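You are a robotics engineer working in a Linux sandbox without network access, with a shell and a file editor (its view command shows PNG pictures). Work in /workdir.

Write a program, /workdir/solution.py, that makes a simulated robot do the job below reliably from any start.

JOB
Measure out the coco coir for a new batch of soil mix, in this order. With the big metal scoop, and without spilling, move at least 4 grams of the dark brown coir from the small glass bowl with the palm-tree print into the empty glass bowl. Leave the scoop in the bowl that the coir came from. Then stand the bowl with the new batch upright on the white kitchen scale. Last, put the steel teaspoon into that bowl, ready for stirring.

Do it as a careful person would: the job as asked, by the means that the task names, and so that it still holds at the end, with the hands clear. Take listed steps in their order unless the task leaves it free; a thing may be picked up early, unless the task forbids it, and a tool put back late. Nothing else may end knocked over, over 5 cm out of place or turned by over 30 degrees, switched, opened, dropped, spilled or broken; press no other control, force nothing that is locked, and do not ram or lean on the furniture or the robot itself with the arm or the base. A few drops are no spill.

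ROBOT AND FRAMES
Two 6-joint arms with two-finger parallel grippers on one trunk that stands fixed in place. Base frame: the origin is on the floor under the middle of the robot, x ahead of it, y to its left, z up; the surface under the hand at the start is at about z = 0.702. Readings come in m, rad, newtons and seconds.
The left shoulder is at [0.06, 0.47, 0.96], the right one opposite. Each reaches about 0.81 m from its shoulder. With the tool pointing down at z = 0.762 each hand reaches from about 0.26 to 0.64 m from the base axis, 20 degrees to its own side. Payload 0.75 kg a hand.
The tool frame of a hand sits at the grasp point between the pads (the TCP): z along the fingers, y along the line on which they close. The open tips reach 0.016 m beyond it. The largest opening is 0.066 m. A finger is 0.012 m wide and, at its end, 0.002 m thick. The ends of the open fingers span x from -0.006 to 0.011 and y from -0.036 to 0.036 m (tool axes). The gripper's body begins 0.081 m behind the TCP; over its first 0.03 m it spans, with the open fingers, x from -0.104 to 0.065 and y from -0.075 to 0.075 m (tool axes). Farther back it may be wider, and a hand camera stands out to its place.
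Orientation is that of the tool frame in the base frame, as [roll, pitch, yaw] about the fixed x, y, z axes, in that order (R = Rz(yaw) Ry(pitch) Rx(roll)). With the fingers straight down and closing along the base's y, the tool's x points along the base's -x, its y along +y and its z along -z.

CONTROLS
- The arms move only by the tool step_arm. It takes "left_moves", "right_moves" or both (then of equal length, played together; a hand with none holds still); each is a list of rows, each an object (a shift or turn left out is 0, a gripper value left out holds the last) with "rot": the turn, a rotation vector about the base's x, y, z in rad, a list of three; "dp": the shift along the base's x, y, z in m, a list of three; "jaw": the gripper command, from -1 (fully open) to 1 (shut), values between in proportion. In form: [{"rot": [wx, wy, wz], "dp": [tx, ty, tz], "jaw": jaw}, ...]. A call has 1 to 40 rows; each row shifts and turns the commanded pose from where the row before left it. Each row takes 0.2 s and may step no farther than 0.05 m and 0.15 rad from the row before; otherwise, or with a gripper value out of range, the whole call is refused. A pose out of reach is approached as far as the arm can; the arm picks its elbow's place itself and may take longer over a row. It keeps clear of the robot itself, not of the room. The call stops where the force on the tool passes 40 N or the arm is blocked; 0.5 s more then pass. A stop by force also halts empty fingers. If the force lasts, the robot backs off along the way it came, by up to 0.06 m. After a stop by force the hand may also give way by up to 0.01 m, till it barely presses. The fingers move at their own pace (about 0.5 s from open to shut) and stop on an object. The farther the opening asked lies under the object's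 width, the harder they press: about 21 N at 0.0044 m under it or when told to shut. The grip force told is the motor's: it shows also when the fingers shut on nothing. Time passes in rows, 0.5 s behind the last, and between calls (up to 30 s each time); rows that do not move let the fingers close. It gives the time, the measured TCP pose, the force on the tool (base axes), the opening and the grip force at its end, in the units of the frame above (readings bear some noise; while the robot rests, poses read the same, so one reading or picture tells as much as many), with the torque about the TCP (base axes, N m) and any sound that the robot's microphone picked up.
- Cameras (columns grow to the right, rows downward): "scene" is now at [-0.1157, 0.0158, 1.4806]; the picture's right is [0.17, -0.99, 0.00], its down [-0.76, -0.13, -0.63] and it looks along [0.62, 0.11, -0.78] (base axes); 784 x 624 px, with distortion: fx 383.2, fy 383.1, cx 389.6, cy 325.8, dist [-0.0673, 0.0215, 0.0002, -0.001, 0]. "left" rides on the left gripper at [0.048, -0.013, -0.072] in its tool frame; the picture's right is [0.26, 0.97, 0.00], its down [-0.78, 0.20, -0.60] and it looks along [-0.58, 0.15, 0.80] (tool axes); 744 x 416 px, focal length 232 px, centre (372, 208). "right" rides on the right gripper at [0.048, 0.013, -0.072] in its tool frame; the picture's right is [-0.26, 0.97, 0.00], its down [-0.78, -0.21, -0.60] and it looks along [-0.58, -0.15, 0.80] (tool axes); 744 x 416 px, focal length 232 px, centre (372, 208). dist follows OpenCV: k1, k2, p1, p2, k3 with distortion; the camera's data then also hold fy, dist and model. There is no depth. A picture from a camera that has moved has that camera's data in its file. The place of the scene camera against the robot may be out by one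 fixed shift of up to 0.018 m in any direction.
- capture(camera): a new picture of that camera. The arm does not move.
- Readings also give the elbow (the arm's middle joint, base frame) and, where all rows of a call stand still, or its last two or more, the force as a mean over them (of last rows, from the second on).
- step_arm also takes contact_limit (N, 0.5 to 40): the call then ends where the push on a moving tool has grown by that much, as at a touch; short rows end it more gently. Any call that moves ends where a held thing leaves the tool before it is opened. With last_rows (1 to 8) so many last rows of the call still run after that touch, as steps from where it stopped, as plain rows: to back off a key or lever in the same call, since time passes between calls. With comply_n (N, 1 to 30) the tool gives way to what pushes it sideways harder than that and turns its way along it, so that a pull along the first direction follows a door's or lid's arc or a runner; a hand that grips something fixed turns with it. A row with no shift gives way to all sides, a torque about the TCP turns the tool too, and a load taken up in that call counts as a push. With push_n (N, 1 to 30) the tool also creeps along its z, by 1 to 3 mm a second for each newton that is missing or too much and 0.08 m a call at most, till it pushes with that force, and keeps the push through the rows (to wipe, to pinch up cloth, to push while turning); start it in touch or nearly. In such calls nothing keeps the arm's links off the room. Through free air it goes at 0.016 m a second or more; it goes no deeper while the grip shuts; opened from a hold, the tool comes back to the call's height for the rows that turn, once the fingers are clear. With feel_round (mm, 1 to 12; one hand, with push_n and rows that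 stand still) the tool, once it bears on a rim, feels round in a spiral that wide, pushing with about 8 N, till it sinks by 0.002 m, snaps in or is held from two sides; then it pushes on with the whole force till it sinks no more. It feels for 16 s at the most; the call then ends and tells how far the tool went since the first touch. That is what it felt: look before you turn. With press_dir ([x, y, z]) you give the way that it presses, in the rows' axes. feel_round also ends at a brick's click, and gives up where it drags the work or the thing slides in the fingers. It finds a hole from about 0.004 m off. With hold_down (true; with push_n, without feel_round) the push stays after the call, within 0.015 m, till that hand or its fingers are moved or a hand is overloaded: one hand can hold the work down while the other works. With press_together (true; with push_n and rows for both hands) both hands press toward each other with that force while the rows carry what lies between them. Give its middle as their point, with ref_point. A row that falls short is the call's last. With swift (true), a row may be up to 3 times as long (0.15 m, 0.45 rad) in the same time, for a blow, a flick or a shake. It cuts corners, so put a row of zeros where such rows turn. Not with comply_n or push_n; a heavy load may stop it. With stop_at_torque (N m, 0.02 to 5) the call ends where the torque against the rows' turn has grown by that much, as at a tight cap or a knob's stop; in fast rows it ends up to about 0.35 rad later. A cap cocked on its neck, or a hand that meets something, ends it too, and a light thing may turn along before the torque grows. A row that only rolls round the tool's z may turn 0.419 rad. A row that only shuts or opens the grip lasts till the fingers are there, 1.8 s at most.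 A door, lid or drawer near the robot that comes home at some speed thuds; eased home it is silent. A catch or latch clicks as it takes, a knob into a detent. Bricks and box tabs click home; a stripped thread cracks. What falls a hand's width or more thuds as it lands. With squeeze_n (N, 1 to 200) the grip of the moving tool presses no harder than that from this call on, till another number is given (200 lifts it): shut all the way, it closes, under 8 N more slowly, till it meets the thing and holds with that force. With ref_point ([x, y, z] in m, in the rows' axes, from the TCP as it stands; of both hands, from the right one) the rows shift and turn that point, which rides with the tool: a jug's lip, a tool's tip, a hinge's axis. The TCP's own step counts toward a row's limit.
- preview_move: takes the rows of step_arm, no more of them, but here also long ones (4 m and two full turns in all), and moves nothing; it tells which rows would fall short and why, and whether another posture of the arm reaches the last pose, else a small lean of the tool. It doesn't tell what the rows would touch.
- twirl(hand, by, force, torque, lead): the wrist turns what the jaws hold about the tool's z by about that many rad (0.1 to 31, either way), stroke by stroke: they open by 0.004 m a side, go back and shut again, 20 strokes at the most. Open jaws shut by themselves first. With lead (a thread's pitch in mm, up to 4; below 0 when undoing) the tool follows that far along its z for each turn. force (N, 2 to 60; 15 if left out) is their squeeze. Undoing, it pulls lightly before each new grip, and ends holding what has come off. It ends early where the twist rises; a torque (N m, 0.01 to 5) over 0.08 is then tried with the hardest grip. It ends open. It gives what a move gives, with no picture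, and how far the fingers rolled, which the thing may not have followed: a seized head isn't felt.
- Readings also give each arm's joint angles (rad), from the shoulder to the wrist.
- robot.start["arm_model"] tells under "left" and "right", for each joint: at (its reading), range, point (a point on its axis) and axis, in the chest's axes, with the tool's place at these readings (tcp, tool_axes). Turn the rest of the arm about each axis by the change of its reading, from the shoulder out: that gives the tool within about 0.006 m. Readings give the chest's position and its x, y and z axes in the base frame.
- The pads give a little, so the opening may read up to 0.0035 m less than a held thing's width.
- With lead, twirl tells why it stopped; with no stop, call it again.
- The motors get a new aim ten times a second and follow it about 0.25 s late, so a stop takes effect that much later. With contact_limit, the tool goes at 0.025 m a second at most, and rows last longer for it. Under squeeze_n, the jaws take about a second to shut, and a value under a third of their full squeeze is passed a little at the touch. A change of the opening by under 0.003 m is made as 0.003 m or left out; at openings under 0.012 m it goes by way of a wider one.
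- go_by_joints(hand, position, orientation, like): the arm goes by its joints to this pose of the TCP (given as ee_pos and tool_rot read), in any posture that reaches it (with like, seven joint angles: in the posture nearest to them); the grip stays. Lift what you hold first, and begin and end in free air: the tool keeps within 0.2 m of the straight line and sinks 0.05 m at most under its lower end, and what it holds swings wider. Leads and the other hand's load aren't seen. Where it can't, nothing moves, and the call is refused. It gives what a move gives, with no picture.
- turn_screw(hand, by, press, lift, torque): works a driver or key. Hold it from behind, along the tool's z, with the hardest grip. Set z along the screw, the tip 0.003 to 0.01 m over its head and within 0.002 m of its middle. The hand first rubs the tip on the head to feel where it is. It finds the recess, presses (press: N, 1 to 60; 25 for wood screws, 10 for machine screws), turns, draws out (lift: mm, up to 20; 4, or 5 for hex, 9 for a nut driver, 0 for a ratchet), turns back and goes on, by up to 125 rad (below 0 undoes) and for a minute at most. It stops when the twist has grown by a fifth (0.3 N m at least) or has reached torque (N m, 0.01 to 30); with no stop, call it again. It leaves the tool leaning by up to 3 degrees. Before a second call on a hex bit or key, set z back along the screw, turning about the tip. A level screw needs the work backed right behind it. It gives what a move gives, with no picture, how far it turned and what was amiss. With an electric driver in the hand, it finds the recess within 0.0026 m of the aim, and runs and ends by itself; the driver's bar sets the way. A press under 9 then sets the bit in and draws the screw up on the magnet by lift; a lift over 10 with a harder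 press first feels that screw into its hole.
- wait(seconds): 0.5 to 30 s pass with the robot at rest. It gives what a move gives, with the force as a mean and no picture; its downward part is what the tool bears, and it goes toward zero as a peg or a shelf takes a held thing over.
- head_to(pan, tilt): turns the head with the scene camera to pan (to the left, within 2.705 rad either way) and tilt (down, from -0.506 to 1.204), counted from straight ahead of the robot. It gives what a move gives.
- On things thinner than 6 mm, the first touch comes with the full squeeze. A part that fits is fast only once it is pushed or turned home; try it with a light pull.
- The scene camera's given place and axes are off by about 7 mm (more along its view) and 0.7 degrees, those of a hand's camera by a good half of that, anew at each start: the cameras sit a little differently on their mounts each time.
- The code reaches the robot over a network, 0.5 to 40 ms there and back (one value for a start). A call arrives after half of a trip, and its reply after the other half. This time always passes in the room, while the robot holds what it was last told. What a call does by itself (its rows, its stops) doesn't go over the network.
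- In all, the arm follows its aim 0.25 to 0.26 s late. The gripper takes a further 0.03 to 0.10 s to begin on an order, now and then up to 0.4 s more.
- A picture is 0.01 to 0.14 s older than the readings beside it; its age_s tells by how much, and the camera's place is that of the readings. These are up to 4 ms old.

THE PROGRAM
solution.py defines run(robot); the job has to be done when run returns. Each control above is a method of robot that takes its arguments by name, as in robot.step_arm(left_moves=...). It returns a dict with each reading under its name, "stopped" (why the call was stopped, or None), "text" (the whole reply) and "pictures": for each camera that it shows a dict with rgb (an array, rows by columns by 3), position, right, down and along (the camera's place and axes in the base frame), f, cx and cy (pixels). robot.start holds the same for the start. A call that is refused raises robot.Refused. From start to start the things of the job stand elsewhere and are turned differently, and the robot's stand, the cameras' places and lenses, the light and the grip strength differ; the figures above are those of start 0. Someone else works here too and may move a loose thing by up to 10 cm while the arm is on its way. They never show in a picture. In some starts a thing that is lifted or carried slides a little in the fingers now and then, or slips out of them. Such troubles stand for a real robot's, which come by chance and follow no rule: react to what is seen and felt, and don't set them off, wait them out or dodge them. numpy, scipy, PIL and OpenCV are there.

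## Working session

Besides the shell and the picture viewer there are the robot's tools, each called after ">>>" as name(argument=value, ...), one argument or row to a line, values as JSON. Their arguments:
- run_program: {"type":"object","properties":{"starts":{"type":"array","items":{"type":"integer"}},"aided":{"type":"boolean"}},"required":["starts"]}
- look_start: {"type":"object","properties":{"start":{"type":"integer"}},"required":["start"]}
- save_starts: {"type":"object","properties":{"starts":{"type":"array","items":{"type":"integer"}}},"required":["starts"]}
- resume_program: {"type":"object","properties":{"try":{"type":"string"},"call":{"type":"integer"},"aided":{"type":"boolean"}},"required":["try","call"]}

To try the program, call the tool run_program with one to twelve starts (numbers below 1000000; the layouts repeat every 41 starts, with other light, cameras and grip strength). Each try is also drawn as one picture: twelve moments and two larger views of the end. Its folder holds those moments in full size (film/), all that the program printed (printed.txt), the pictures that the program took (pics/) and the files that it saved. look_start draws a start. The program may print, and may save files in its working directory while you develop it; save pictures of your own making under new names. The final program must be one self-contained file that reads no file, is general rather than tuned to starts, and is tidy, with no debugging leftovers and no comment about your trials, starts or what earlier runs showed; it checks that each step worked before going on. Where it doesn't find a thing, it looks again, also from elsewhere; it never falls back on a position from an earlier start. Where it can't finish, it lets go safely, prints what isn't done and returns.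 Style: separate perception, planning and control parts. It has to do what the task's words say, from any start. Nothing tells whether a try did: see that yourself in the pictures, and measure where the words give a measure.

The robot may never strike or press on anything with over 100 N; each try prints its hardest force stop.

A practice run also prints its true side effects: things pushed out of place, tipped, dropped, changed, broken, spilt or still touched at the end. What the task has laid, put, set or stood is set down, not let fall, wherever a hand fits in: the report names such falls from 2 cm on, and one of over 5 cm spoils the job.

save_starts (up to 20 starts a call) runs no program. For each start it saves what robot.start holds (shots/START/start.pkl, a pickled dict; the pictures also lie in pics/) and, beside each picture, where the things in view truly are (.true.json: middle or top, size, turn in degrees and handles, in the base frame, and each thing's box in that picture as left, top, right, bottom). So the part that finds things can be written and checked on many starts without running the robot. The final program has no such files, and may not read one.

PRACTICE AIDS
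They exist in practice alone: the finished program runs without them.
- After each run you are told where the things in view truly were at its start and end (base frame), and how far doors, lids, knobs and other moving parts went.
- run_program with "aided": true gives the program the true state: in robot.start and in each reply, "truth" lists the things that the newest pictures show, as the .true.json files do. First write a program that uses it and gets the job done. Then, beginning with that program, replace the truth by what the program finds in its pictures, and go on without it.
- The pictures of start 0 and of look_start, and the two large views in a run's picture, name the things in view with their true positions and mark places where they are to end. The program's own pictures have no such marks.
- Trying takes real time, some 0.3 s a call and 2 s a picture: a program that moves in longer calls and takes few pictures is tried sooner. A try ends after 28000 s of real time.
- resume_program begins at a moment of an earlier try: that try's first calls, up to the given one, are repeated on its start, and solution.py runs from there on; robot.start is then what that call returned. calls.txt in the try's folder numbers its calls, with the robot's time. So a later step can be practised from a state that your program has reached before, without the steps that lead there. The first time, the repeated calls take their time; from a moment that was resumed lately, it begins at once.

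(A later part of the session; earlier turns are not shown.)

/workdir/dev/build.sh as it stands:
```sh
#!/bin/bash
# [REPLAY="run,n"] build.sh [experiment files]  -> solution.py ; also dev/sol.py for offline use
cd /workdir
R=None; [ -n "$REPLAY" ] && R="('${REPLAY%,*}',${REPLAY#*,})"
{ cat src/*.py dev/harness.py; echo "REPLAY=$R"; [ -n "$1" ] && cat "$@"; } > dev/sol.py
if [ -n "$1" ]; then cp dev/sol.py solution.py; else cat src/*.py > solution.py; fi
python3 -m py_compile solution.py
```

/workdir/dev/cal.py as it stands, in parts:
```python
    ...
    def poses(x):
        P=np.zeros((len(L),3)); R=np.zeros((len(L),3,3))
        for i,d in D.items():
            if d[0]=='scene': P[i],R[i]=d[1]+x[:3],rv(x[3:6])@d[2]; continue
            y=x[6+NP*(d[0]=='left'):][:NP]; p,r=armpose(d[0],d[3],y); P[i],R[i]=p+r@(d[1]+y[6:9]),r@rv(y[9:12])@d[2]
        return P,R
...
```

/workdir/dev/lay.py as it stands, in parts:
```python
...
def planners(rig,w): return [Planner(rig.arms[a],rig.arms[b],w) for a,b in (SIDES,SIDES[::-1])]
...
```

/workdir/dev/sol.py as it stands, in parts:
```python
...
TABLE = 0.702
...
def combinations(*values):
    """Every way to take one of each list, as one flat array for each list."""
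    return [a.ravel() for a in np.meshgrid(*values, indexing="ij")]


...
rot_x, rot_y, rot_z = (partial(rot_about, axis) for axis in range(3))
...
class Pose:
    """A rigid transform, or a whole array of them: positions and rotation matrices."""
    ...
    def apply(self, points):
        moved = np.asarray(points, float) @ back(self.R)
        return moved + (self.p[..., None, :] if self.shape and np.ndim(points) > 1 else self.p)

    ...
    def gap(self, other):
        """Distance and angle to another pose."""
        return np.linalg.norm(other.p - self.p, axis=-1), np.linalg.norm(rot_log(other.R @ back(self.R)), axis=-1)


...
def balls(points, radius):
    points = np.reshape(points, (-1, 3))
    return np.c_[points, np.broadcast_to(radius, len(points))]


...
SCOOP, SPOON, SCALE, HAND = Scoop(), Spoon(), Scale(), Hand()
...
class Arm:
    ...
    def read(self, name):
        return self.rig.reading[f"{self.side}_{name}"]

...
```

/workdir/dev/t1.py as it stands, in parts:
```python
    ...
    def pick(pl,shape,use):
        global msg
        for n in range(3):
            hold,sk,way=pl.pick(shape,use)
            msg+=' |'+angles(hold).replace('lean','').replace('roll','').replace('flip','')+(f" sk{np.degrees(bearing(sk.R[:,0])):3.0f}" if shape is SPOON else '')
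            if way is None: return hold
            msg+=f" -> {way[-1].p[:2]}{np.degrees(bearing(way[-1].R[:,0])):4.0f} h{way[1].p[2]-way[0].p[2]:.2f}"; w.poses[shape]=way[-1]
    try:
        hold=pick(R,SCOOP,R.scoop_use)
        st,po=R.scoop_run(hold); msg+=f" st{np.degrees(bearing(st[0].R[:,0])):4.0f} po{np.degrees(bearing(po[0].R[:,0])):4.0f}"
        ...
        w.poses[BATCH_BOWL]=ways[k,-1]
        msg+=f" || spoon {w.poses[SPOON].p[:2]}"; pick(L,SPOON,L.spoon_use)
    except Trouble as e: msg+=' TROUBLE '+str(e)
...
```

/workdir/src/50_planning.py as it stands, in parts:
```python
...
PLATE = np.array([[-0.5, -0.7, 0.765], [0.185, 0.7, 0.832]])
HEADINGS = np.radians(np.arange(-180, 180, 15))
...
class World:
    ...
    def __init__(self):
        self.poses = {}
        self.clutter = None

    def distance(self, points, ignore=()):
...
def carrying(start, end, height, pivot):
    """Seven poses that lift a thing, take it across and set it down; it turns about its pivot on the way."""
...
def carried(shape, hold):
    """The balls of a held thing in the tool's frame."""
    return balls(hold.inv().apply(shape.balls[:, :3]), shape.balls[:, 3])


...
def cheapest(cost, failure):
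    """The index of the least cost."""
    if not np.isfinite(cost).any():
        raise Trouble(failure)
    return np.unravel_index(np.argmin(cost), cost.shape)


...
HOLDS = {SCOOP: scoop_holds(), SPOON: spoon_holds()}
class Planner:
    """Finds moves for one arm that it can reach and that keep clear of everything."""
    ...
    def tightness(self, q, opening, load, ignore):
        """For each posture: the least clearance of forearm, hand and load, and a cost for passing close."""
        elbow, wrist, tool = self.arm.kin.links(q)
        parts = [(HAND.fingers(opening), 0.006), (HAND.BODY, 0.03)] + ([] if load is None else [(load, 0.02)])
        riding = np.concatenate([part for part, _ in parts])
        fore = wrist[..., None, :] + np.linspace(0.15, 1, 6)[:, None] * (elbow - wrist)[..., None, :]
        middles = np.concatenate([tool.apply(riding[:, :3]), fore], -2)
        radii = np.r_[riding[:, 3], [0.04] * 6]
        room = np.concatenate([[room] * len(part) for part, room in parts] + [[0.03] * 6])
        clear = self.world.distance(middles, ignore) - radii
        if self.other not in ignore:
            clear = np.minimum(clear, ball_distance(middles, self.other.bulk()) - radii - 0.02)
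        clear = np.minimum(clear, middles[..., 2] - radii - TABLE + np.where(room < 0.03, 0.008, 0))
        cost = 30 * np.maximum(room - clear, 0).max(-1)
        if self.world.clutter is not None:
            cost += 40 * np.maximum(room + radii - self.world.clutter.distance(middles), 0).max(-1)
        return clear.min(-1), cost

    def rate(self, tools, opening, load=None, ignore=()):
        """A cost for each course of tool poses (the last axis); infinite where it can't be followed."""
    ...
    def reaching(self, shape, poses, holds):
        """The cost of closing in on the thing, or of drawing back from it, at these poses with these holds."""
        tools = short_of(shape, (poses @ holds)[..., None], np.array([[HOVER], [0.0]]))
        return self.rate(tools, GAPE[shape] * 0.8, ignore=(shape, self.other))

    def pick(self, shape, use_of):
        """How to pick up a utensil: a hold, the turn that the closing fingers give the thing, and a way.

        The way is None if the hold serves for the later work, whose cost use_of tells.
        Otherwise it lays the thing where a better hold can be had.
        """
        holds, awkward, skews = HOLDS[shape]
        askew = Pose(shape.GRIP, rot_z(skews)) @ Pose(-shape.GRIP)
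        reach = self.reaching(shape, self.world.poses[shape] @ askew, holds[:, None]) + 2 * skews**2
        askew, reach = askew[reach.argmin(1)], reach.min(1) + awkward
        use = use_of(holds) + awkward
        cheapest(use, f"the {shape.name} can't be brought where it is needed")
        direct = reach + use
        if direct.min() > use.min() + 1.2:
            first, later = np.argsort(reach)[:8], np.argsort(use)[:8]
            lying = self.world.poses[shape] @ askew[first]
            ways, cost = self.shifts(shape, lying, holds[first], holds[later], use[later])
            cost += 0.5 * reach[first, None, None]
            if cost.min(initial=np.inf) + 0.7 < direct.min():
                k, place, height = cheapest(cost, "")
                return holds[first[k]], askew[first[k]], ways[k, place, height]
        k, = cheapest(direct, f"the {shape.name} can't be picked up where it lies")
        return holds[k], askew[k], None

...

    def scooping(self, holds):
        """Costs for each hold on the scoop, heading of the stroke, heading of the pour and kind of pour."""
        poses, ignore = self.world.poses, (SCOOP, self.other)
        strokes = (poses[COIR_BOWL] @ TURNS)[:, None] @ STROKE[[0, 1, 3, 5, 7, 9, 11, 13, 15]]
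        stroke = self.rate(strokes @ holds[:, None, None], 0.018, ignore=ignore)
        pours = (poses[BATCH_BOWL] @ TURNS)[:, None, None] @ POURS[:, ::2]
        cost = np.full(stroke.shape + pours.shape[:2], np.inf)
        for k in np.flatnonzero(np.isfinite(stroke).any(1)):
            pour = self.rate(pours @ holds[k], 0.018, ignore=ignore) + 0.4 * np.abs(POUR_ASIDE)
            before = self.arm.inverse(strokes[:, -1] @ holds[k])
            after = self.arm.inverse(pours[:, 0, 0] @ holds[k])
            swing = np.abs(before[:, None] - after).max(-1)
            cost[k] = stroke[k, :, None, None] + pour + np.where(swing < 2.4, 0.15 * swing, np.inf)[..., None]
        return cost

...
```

View /workdir/view/m1.png

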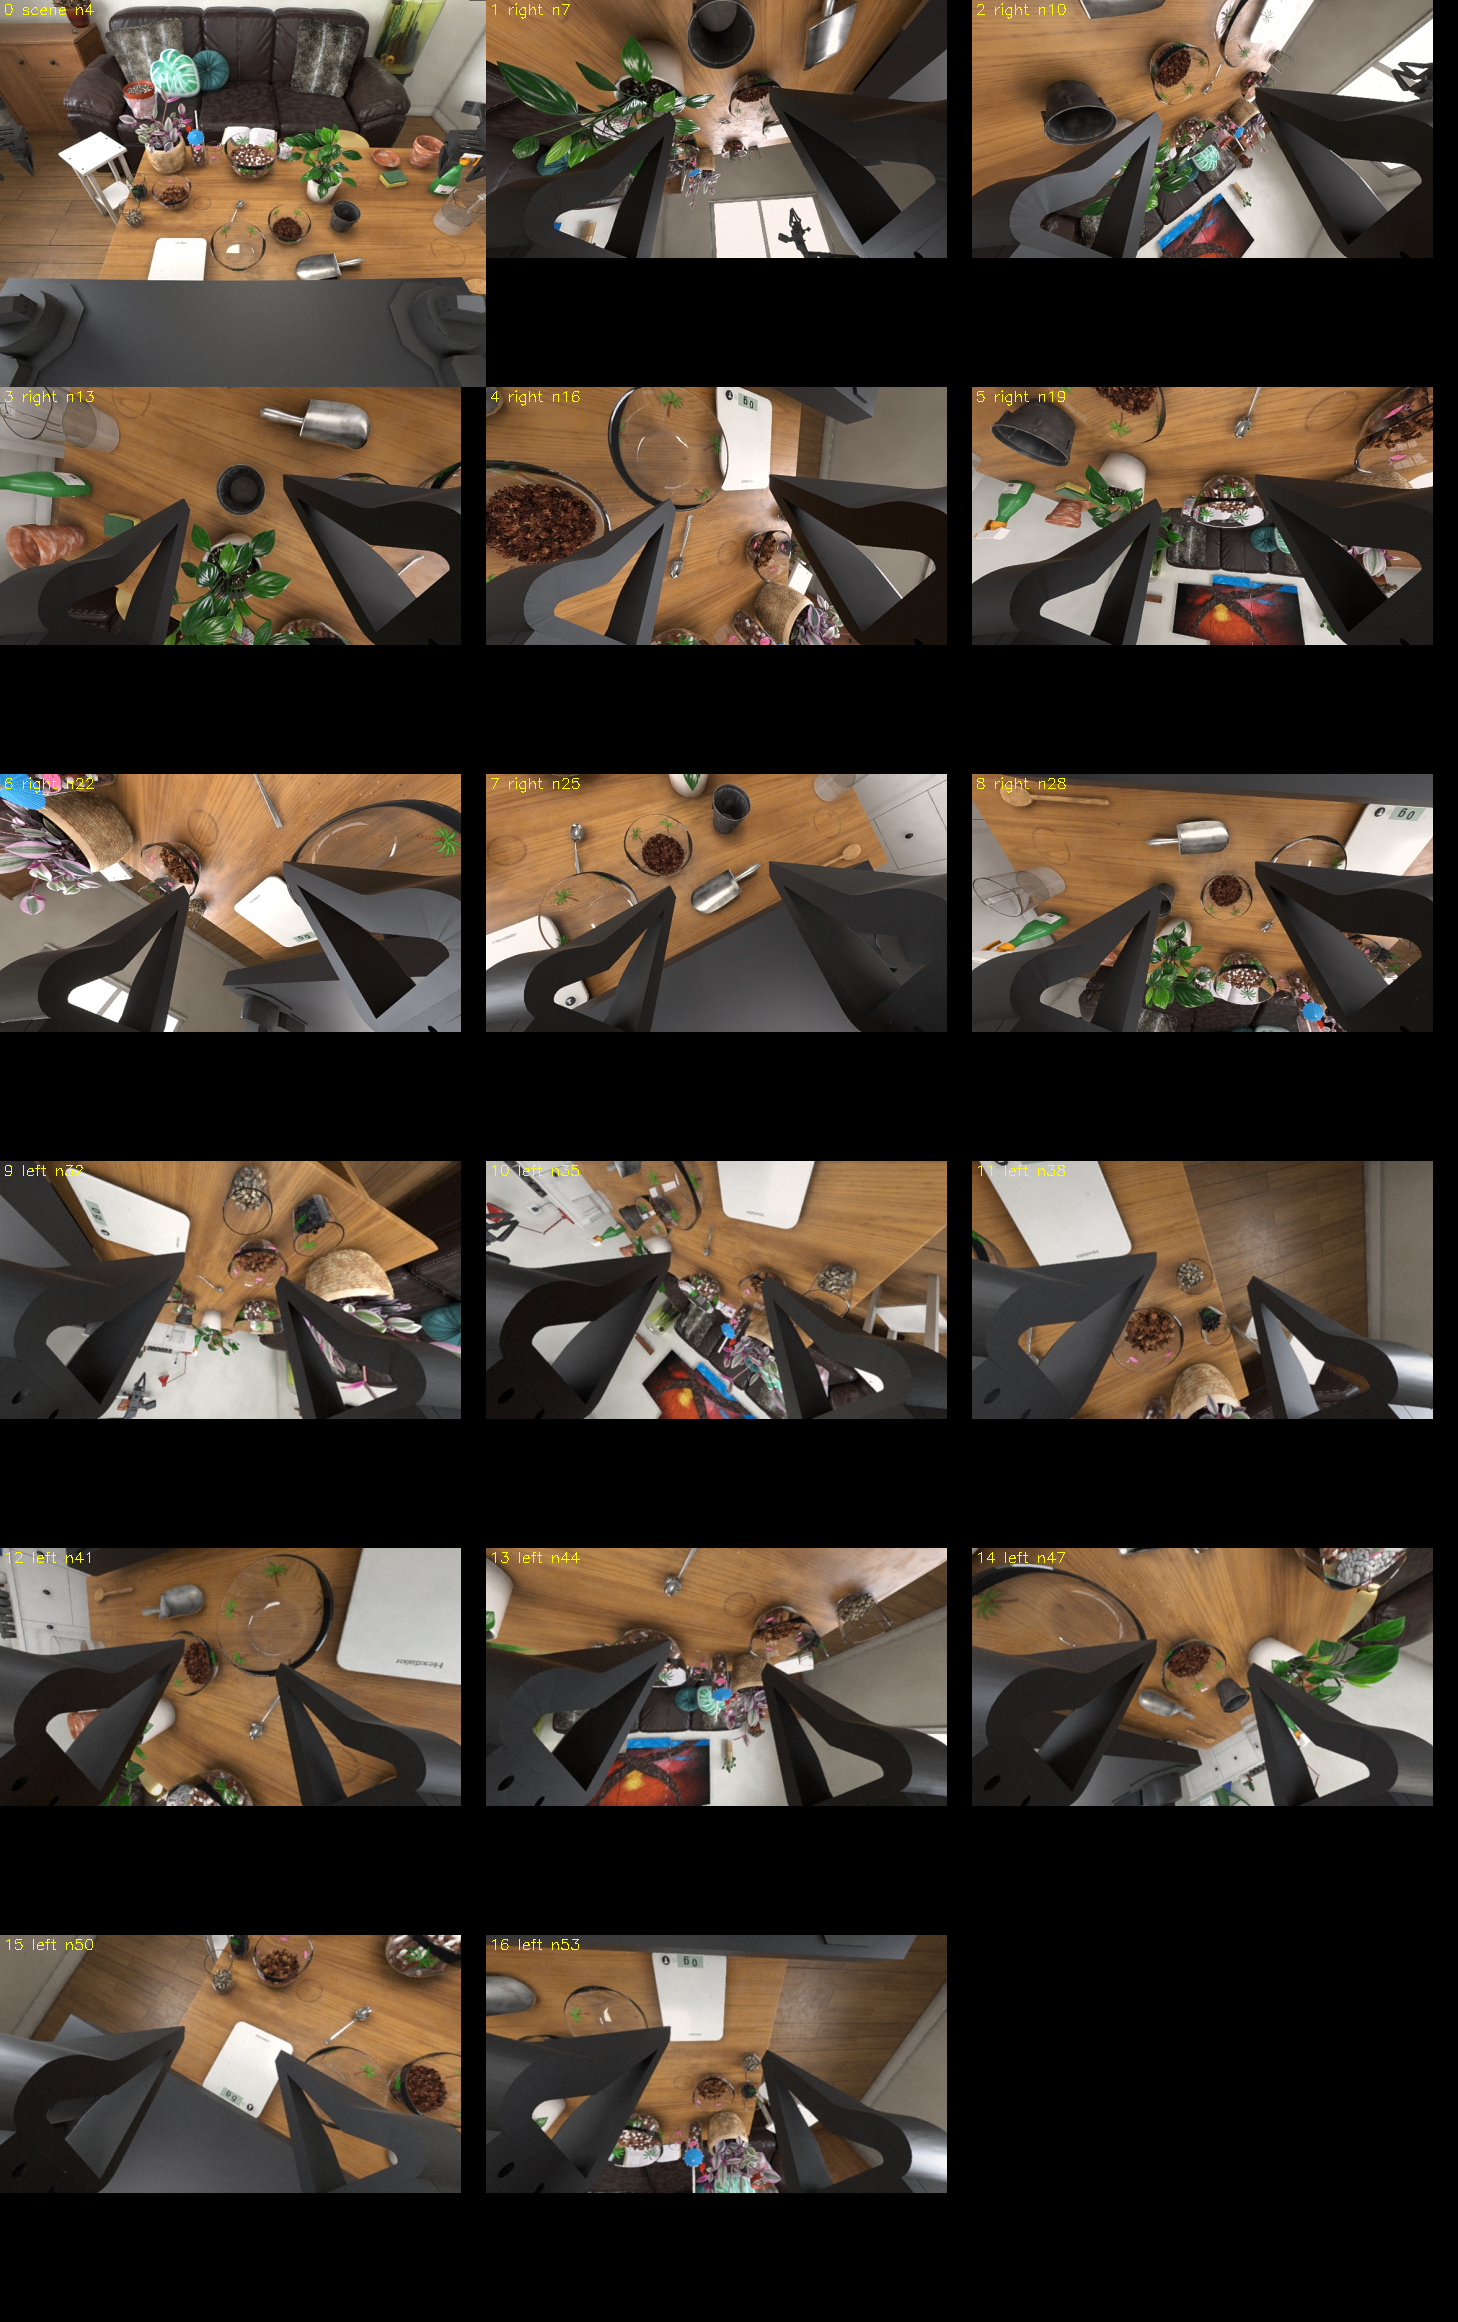

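```bash
cd /workdir && python3 - <<'E'
s=open('src/50_planning.py').read()
a=s.index('    def pick(self, shape, use_of):'); b=s.index('    def scooping(self, holds):')
new='''    def picking(self, shape):
        """For each hold on a utensil: the turn that the closing fingers give it, and the cost of taking it so."""
        holds, awkward, skews = HOLDS[shape]
        askew = Pose(shape.GRIP, rot_z(skews)) @ Pose(-shape.GRIP)
        reach = self.reaching(shape, self.world.poses[shape] @ askew, holds[:, None]) + 2 * skews**2
        return askew[reach.argmin(1)], reach.min(1) + awkward

    def free_places(self, shape):
        """Poses near a utensil's present one in which it can lie on the table."""
        here = self.world.poses[shape]
        x, y, yaw = combinations(np.arange(-0.2, 0.13, 0.04), np.arange(-0.2, 0.21, 0.04), HEADINGS)
        places = Pose(np.c_[here.p[0] + x, here.p[1] + y, np.full(len(x), TABLE)], rot_z(yaw)) @ shape.LYING
        points = places.apply(shape.balls[::2, :3])
        free = (self.world.distance(points, (shape,)).min(-1) > 0.025) & (points[..., 0].min(-1) > PLATE[1, 0] + 0.03)
        return places[free & (self.world.clutter.distance(points).min(-1) > 0.02)]

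    def shifting(self, shape, places, worth):
        """The best way to move a utensil to one of the places: its cost, the hold, its turn and the way."""
        askew, reach = self.picking(shape)
        first = np.argsort(reach)[:8]
        holds, askew, reach = HOLDS[shape][0][first], askew[first], reach[first]
        leaving = self.reaching(shape, places, holds[:, None])
        best = np.argsort(worth + 0.3 * leaving.min(0))[:60]
        heights = np.array([0.012, 0.04, 0.1])
        ways = carrying((self.world.poses[shape] @ askew)[:, None, None], places[best][:, None], heights, shape.GRIP)
        cost = np.stack([self.rate(ways[k] @ holds[k], 0.018, carried(shape, holds[k]), (shape, self.other))
                         for k in range(len(first))])
        cost = 0.3 * (cost + leaving[:, best, None]) + worth[best, None] + 3 * heights + reach[:, None, None]
        k, place, height = np.unravel_index(cost.argmin(), cost.shape)
        return cost.min(), holds[k], askew[k], ways[k, place, height]

'''
s=s[:a]+new+s[b:]
s=s.replace('''        if self.world.clutter is not None:
            cost += 40''','''        cost += 40''')
s=s.replace('''        self.clutter = None
''','''        self.clutter = Clutter([])
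''')
s+='''

def plan_pick(planners, shape, use_of):
    """How to pick up a utensil: the arm's side, a hold, the turn that the closing fingers give it, and a way.

    The way is None if the hold serves for the later work, whose cost use_of tells.
    Otherwise it lays the utensil where a better hold can be had.
    """
    holds, awkward, _ = HOLDS[shape]
    uses = np.array([use_of(planner, holds) + awkward for planner in planners])
    user = cheapest(uses, f"the {shape.name} can't be brought where it is needed")[0]
    options = []
    for planner, use in zip(planners, uses):
        askew, reach = planner.picking(shape)
        k = np.argmin(reach + use)
        options.append((reach[k] + use[k], planner.arm.side, holds[k], askew[k], None))
    if min(option[0] for option in options) > uses.min() + 1.2:
        places, later = planners[user].free_places(shape), np.argsort(uses[user])[:8]
        distance, angle = planners[user].world.poses[shape].gap(places)
        worth = (planners[user].reaching(shape, places[:, None], holds[later]) + uses[user, later]).min(-1)
        for planner in planners:
            if np.isfinite(worth).any() and np.isfinite(planner.picking(shape)[1]).any():
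                cost, *move = planner.shifting(shape, places, worth + 1.5 * distance + 0.1 * angle)
                options.append((cost + 0.5, planner.arm.side, *move))
    best, = cheapest(np.array([option[0] for option in options]), f"the {shape.name} can't be picked up where it lies")
    return options[best][1:]
'''
open('src/50_planning.py','w').write(s)
open('src/40_perception.py','w').write('''

class Clutter:
    def __init__(self, views):
        self.things = []

    def distance(self, points):
        return np.ones(points.shape[:-1])
''')
t=open('dev/t1.py').read()
t=t.replace("hold,sk,way=pl.pick(shape,use)","side,hold,sk,way=plan_pick(pl,shape,use); msg+=' '+side[0]").replace("pick(R,SCOOP,R.scoop_use)","pick([R],SCOOP,Planner.scoop_use)").replace("pick(L,SPOON,L.spoon_use)","pick([R,L],SPOON,Planner.spoon_use)")
open('dev/t1.py','w').write(t)
E
export OMP_NUM_THREADS=1 OPENBLAS_NUM_THREADS=1; dev/build.sh; (python3 dev/t1.py $(seq 0 20) > /tmp/a.txt 2>&1 &  python3 dev/t1.py $(seq 21 40) > /tmp/b.txt 2>&1; wait); cat /tmp/a.txt /tmp/b.txt
```

```text
 0 [ 0.246 -0.152] -38 r | -45  -15  0 -> [ 0.326 -0.192] -90 h0.01 r |  10   15  0 st -30 po  15 bed   0 || spoon [0.554 0.096] l |  15  -10  0 sk  0 2s
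 1 [ 0.31  -0.331]  51 r |   0   15  0 st -45 po -15 bed-180 || spoon [ 0.554 -0.057] r |  27  -10  1 sk-36 -> [ 0.354 -0.017]  30 h0.01 l |  15  -10  0 sk  0 3s
 2 [ 0.276 -0.327]  96 r |  10   15  0 st -36 po -17 bed-156 || spoon [0.53 0.1 ] l |  15  -10  0 sk 24 2s
 3 [ 0.319 -0.244]  56 r |  10   15  0 st -45 po -15 bed -15 || spoon [0.606 0.088] l | -36    0  0 sk 12 -> [0.406 0.048]-165 h0.04 l |   0    0  0 sk  0 2s
 4 [ 0.264 -0.156] -93 r |  20  -15  1 st  90 po 118 bed  60 || spoon [0.588 0.11 ] l |  15   20  1 sk 24 2s
 5 [ 0.224 -0.227]  56 r | -15   45  1 -> [ 0.264 -0.307]  90 h0.01 r |  10   15  0 st -30 po   0 bed   0 || spoon [0.578 0.045] l |  27  -10  1 sk-24 4s
 6 [ 0.317 -0.141] -84 r |   0   15  0 st -45 po -15 bed -30 || spoon [0.531 0.095] l |  27    0  1 sk  0 1s
 7 [ 0.325 -0.178]-147 r |   0   15  0 st -45 po -15 bed -30 || spoon [0.61 0.09] l | -36   10  0 sk-12 -> [0.41 0.05]-165 h0.01 l |   0    0  0 sk 12 2s
 8 [ 0.273 -0.311]  99 r |  30    0  0 st  75 po 105 bed  75 || spoon [0.493 0.012] l |  27    0  1 sk  0 2s
 9 [ 0.248 -0.116] -88 r |  20  -15  1 st  90 po 120 bed  90 || spoon [0.603 0.103] l |  27    0  1 sk  0 2s
10 [ 0.271 -0.42 ]  94 r |  30   15  1 st  60 po  90 bed  30 || spoon [ 0.497 -0.021] l |  27    0  1 sk  0 2s
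11 [ 0.285 -0.363] -67 r |  10  -15  0 st  90 po 135 bed  90 || spoon [0.48 0.05] l |  15  -10  0 sk 12 3s
12 [ 0.239 -0.117] -18 r | -45  -15  0 -> [ 0.319 -0.197]-105 h0.01 r |  10   15  0 st -30 po  15 bed   0 || spoon [0.557 0.107] l |  15  -10  1 sk-24 3s
13 [ 0.31 -0.2 ] -90 r |   0    0  0 st -79 po -15 bed  86 || spoon [0.542 0.059] l |  27    0  1 sk  0 2s
14 [ 0.241 -0.346] -47 r | -30  -30  1 -> [ 0.281 -0.386]-105 h0.01 r |  30    0  0 st  75 po 105 bed  75 || spoon [ 0.552 -0.054] r | -27    0  0 sk  0 -> [ 0.352 -0.094] -75 h0.04 l |  27    0  1 sk  0 4s
15 [ 0.279 -0.189] 105 r |  20   30  1 st -30 po  15 bed -15 || spoon [0.638 0.153] l | -36  -10  0 sk 12 -> [0.438 0.153]  15 h0.01 l |  15    0  0 sk  0 2s
16 [ 0.231 -0.212]  20 r | -30   45  1 -> [ 0.351 -0.252] -60 h0.01 r |  10    0  0 st -30 po -15 bed  75 || spoon [0.579 0.058] l |  27   10  1 sk 12 4s
17 [ 0.298 -0.18 ] -99 r |  10    0  0 st -36 po   0 bed  84 || spoon [0.606 0.16 ] l | -27   10  0 sk  0 -> [0.566 0.36 ]-120 h0.10 l |  15   10  0 sk  0 2s
18 [ 0.264 -0.149]-163 r |   0   15  0 st -45 po  15 bed -30 || spoon [0.583 0.159] l |  15  -10  0 sk  0 1s
19 [ 0.251 -0.218]-135 r |  10    0  0 st -30 po -15 bed  75 || spoon [0.566 0.044] l | -27  -10  0 sk  0 -> [0.366 0.004]  15 h0.01 l |  15    0  0 sk  0 2s
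20 [ 0.267 -0.267]  44 r | -15   30  1 -> [ 0.307 -0.347] 120 h0.01 r |  20    0  1 st -33 po   0 bed  72 || spoon [0.53 0.15] l |  15  -10  0 sk 12 4s
21 [ 0.27  -0.158] 176 r |  10   15  1 st -30 po  30 bed   0 || spoon [0.581 0.134] l |  15  -10  0 sk  0 1s
22 [ 0.313 -0.156]-102 r |  10    0  0 -> [ 0.313 -0.236]-135 h0.01 r |  20   30  1 st -30 po  15 bed -15 || spoon [0.622 0.16 ] l |  27  -10  1 sk-24 3s
23 [ 0.268 -0.162]-113 r |   0  -15  1 -> [ 0.308 -0.202]-105 h0.01 r |  10   15  0 st -30 po  15 bed   0 || spoon [0.543 0.098] l |  27    0  1 sk  0 2s
24 [ 0.264 -0.144]-103 r |  10    0  0 st -45 po  46 bed  90 || spoon [0.555 0.108] l |  15    0  1 sk 12 2s
25 [ 0.309 -0.351] 101 r |  30    0  0 st  75 po 120 bed  75 || spoon [ 0.537 -0.013] l | -36    0  0 sk  0 -> [ 0.337 -0.013]-165 h0.01 l |   0    0  0 sk  0 3s
26 [ 0.238 -0.295]  86 r |  20   30  1 st  21 po  45 bed  21 || spoon [ 0.568 -0.024] r | -36   10  0 sk  0 -> [ 0.368 -0.064] -75 h0.01 l |  15    0  1 sk  0 3s
27 [ 0.31  -0.271]  66 r |  20   15  1 st -30 po -15 bed   0 || spoon [0.582 0.085] l | -36    0  0 sk  0 -> [0.382 0.005]-165 h0.01 l |  15   10  0 sk 12 2s
28 [ 0.231 -0.252] -18 r | -45  -15  0 -> [ 0.311 -0.292] -90 h0.01 r |  10    0  0 st -30 po -15 bed  75 || spoon [0.582 0.063] l | -36   20  0 sk-12 -> [ 0.382 -0.017]-150 h0.01 l |  15   10  0 sk  0 5s
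29 [ 0.261 -0.165] -81 r |  10  -15  0 st  90 po 120 bed  90 || spoon [ 0.58  -0.019] l |  43   20  1 sk 60 1s
30 [ 0.26  -0.118] -55 r | -15  -30  1 -> [ 0.34  -0.278]-120 h0.01 r |  10   30  0 st -12 po  15 bed -12 || spoon [0.636 0.205] l |  27    0  1 sk  0 2s
31 [ 0.282 -0.234]  32 r | -15   15  1 -> [ 0.282 -0.234]  90 h0.01 r |  20   15  1 st -30 po -15 bed   0 || spoon [0.518 0.231] l |  15  -10  0 sk  0 4s
32 [ 0.234 -0.17 ] -19 r | -45  -15  0 -> [ 0.314 -0.17 ]-105 h0.01 r |  10   15  0 st -30 po  15 bed   0 || spoon [0.545 0.161] l |   0   10  0 sk  0 3s
33 [ 0.235 -0.195]  33 r | -30   30  1 -> [ 0.275 -0.275]  90 h0.01 r |  10   15  0 st -30 po -15 bed   0 || spoon [0.48 0.15] l |  15  -10  0 sk  0 4s
34 [ 0.228 -0.121] -38 r | -45  -15  0 -> [ 0.308 -0.161]-105 h0.01 r |  10   15  0 st -30 po  15 bed   0 || spoon [0.582 0.116] l |  27    0  1 sk 12 2s
35 [ 0.28  -0.206]-110 r |  20  -15  1 st  90 po 105 bed  90 || spoon [0.596 0.162] l | -27   10  0 sk-12 -> [0.396 0.082]-135 h0.01 l |  15    0  0 sk  0 2s
36 [ 0.274 -0.262]   9 r | -30    0  1 -> [ 0.314 -0.262]  90 h0.01 r |  20   15  1 st -30 po -15 bed   0 || spoon [0.53 0.15] l |  15  -10  0 sk 12 4s
37 [ 0.255 -0.28 ] 126 r |  20    0  1 st -29 po  30 bed  76 || spoon [0.54  0.049] l |  27    0  1 sk  0 1s
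38 [ 0.269 -0.241] -57 r | -30  -15  1 -> [ 0.309 -0.281] -90 h0.01 r |  10    0  0 st -30 po -15 bed  75 || spoon [0.597 0.036] l | -36  -20  0 sk 12 -> [0.477 0.036]  45 h0.01 l |  15  -10  0 sk-12 5s
39 [ 0.241 -0.193]   0 r | -45  -15  0 -> [ 0.321 -0.313] -90 h0.01 r |  10    0  0 st -30 po -15 bed  75 || spoon [0.568 0.065] l |  15   20  1 sk 24 3s
40 [ 0.221 -0.274]  58 r | -15   45  0 -> [ 0.301 -0.474]  75 h0.01 r |  30   15  1 st  60 po  75 bed  30 || spoon [0.54  0.096] l | -27    0  0 sk  0 -> [0.42  0.056]-135 h0.01 l |  15    0  1 sk  0 4s
```

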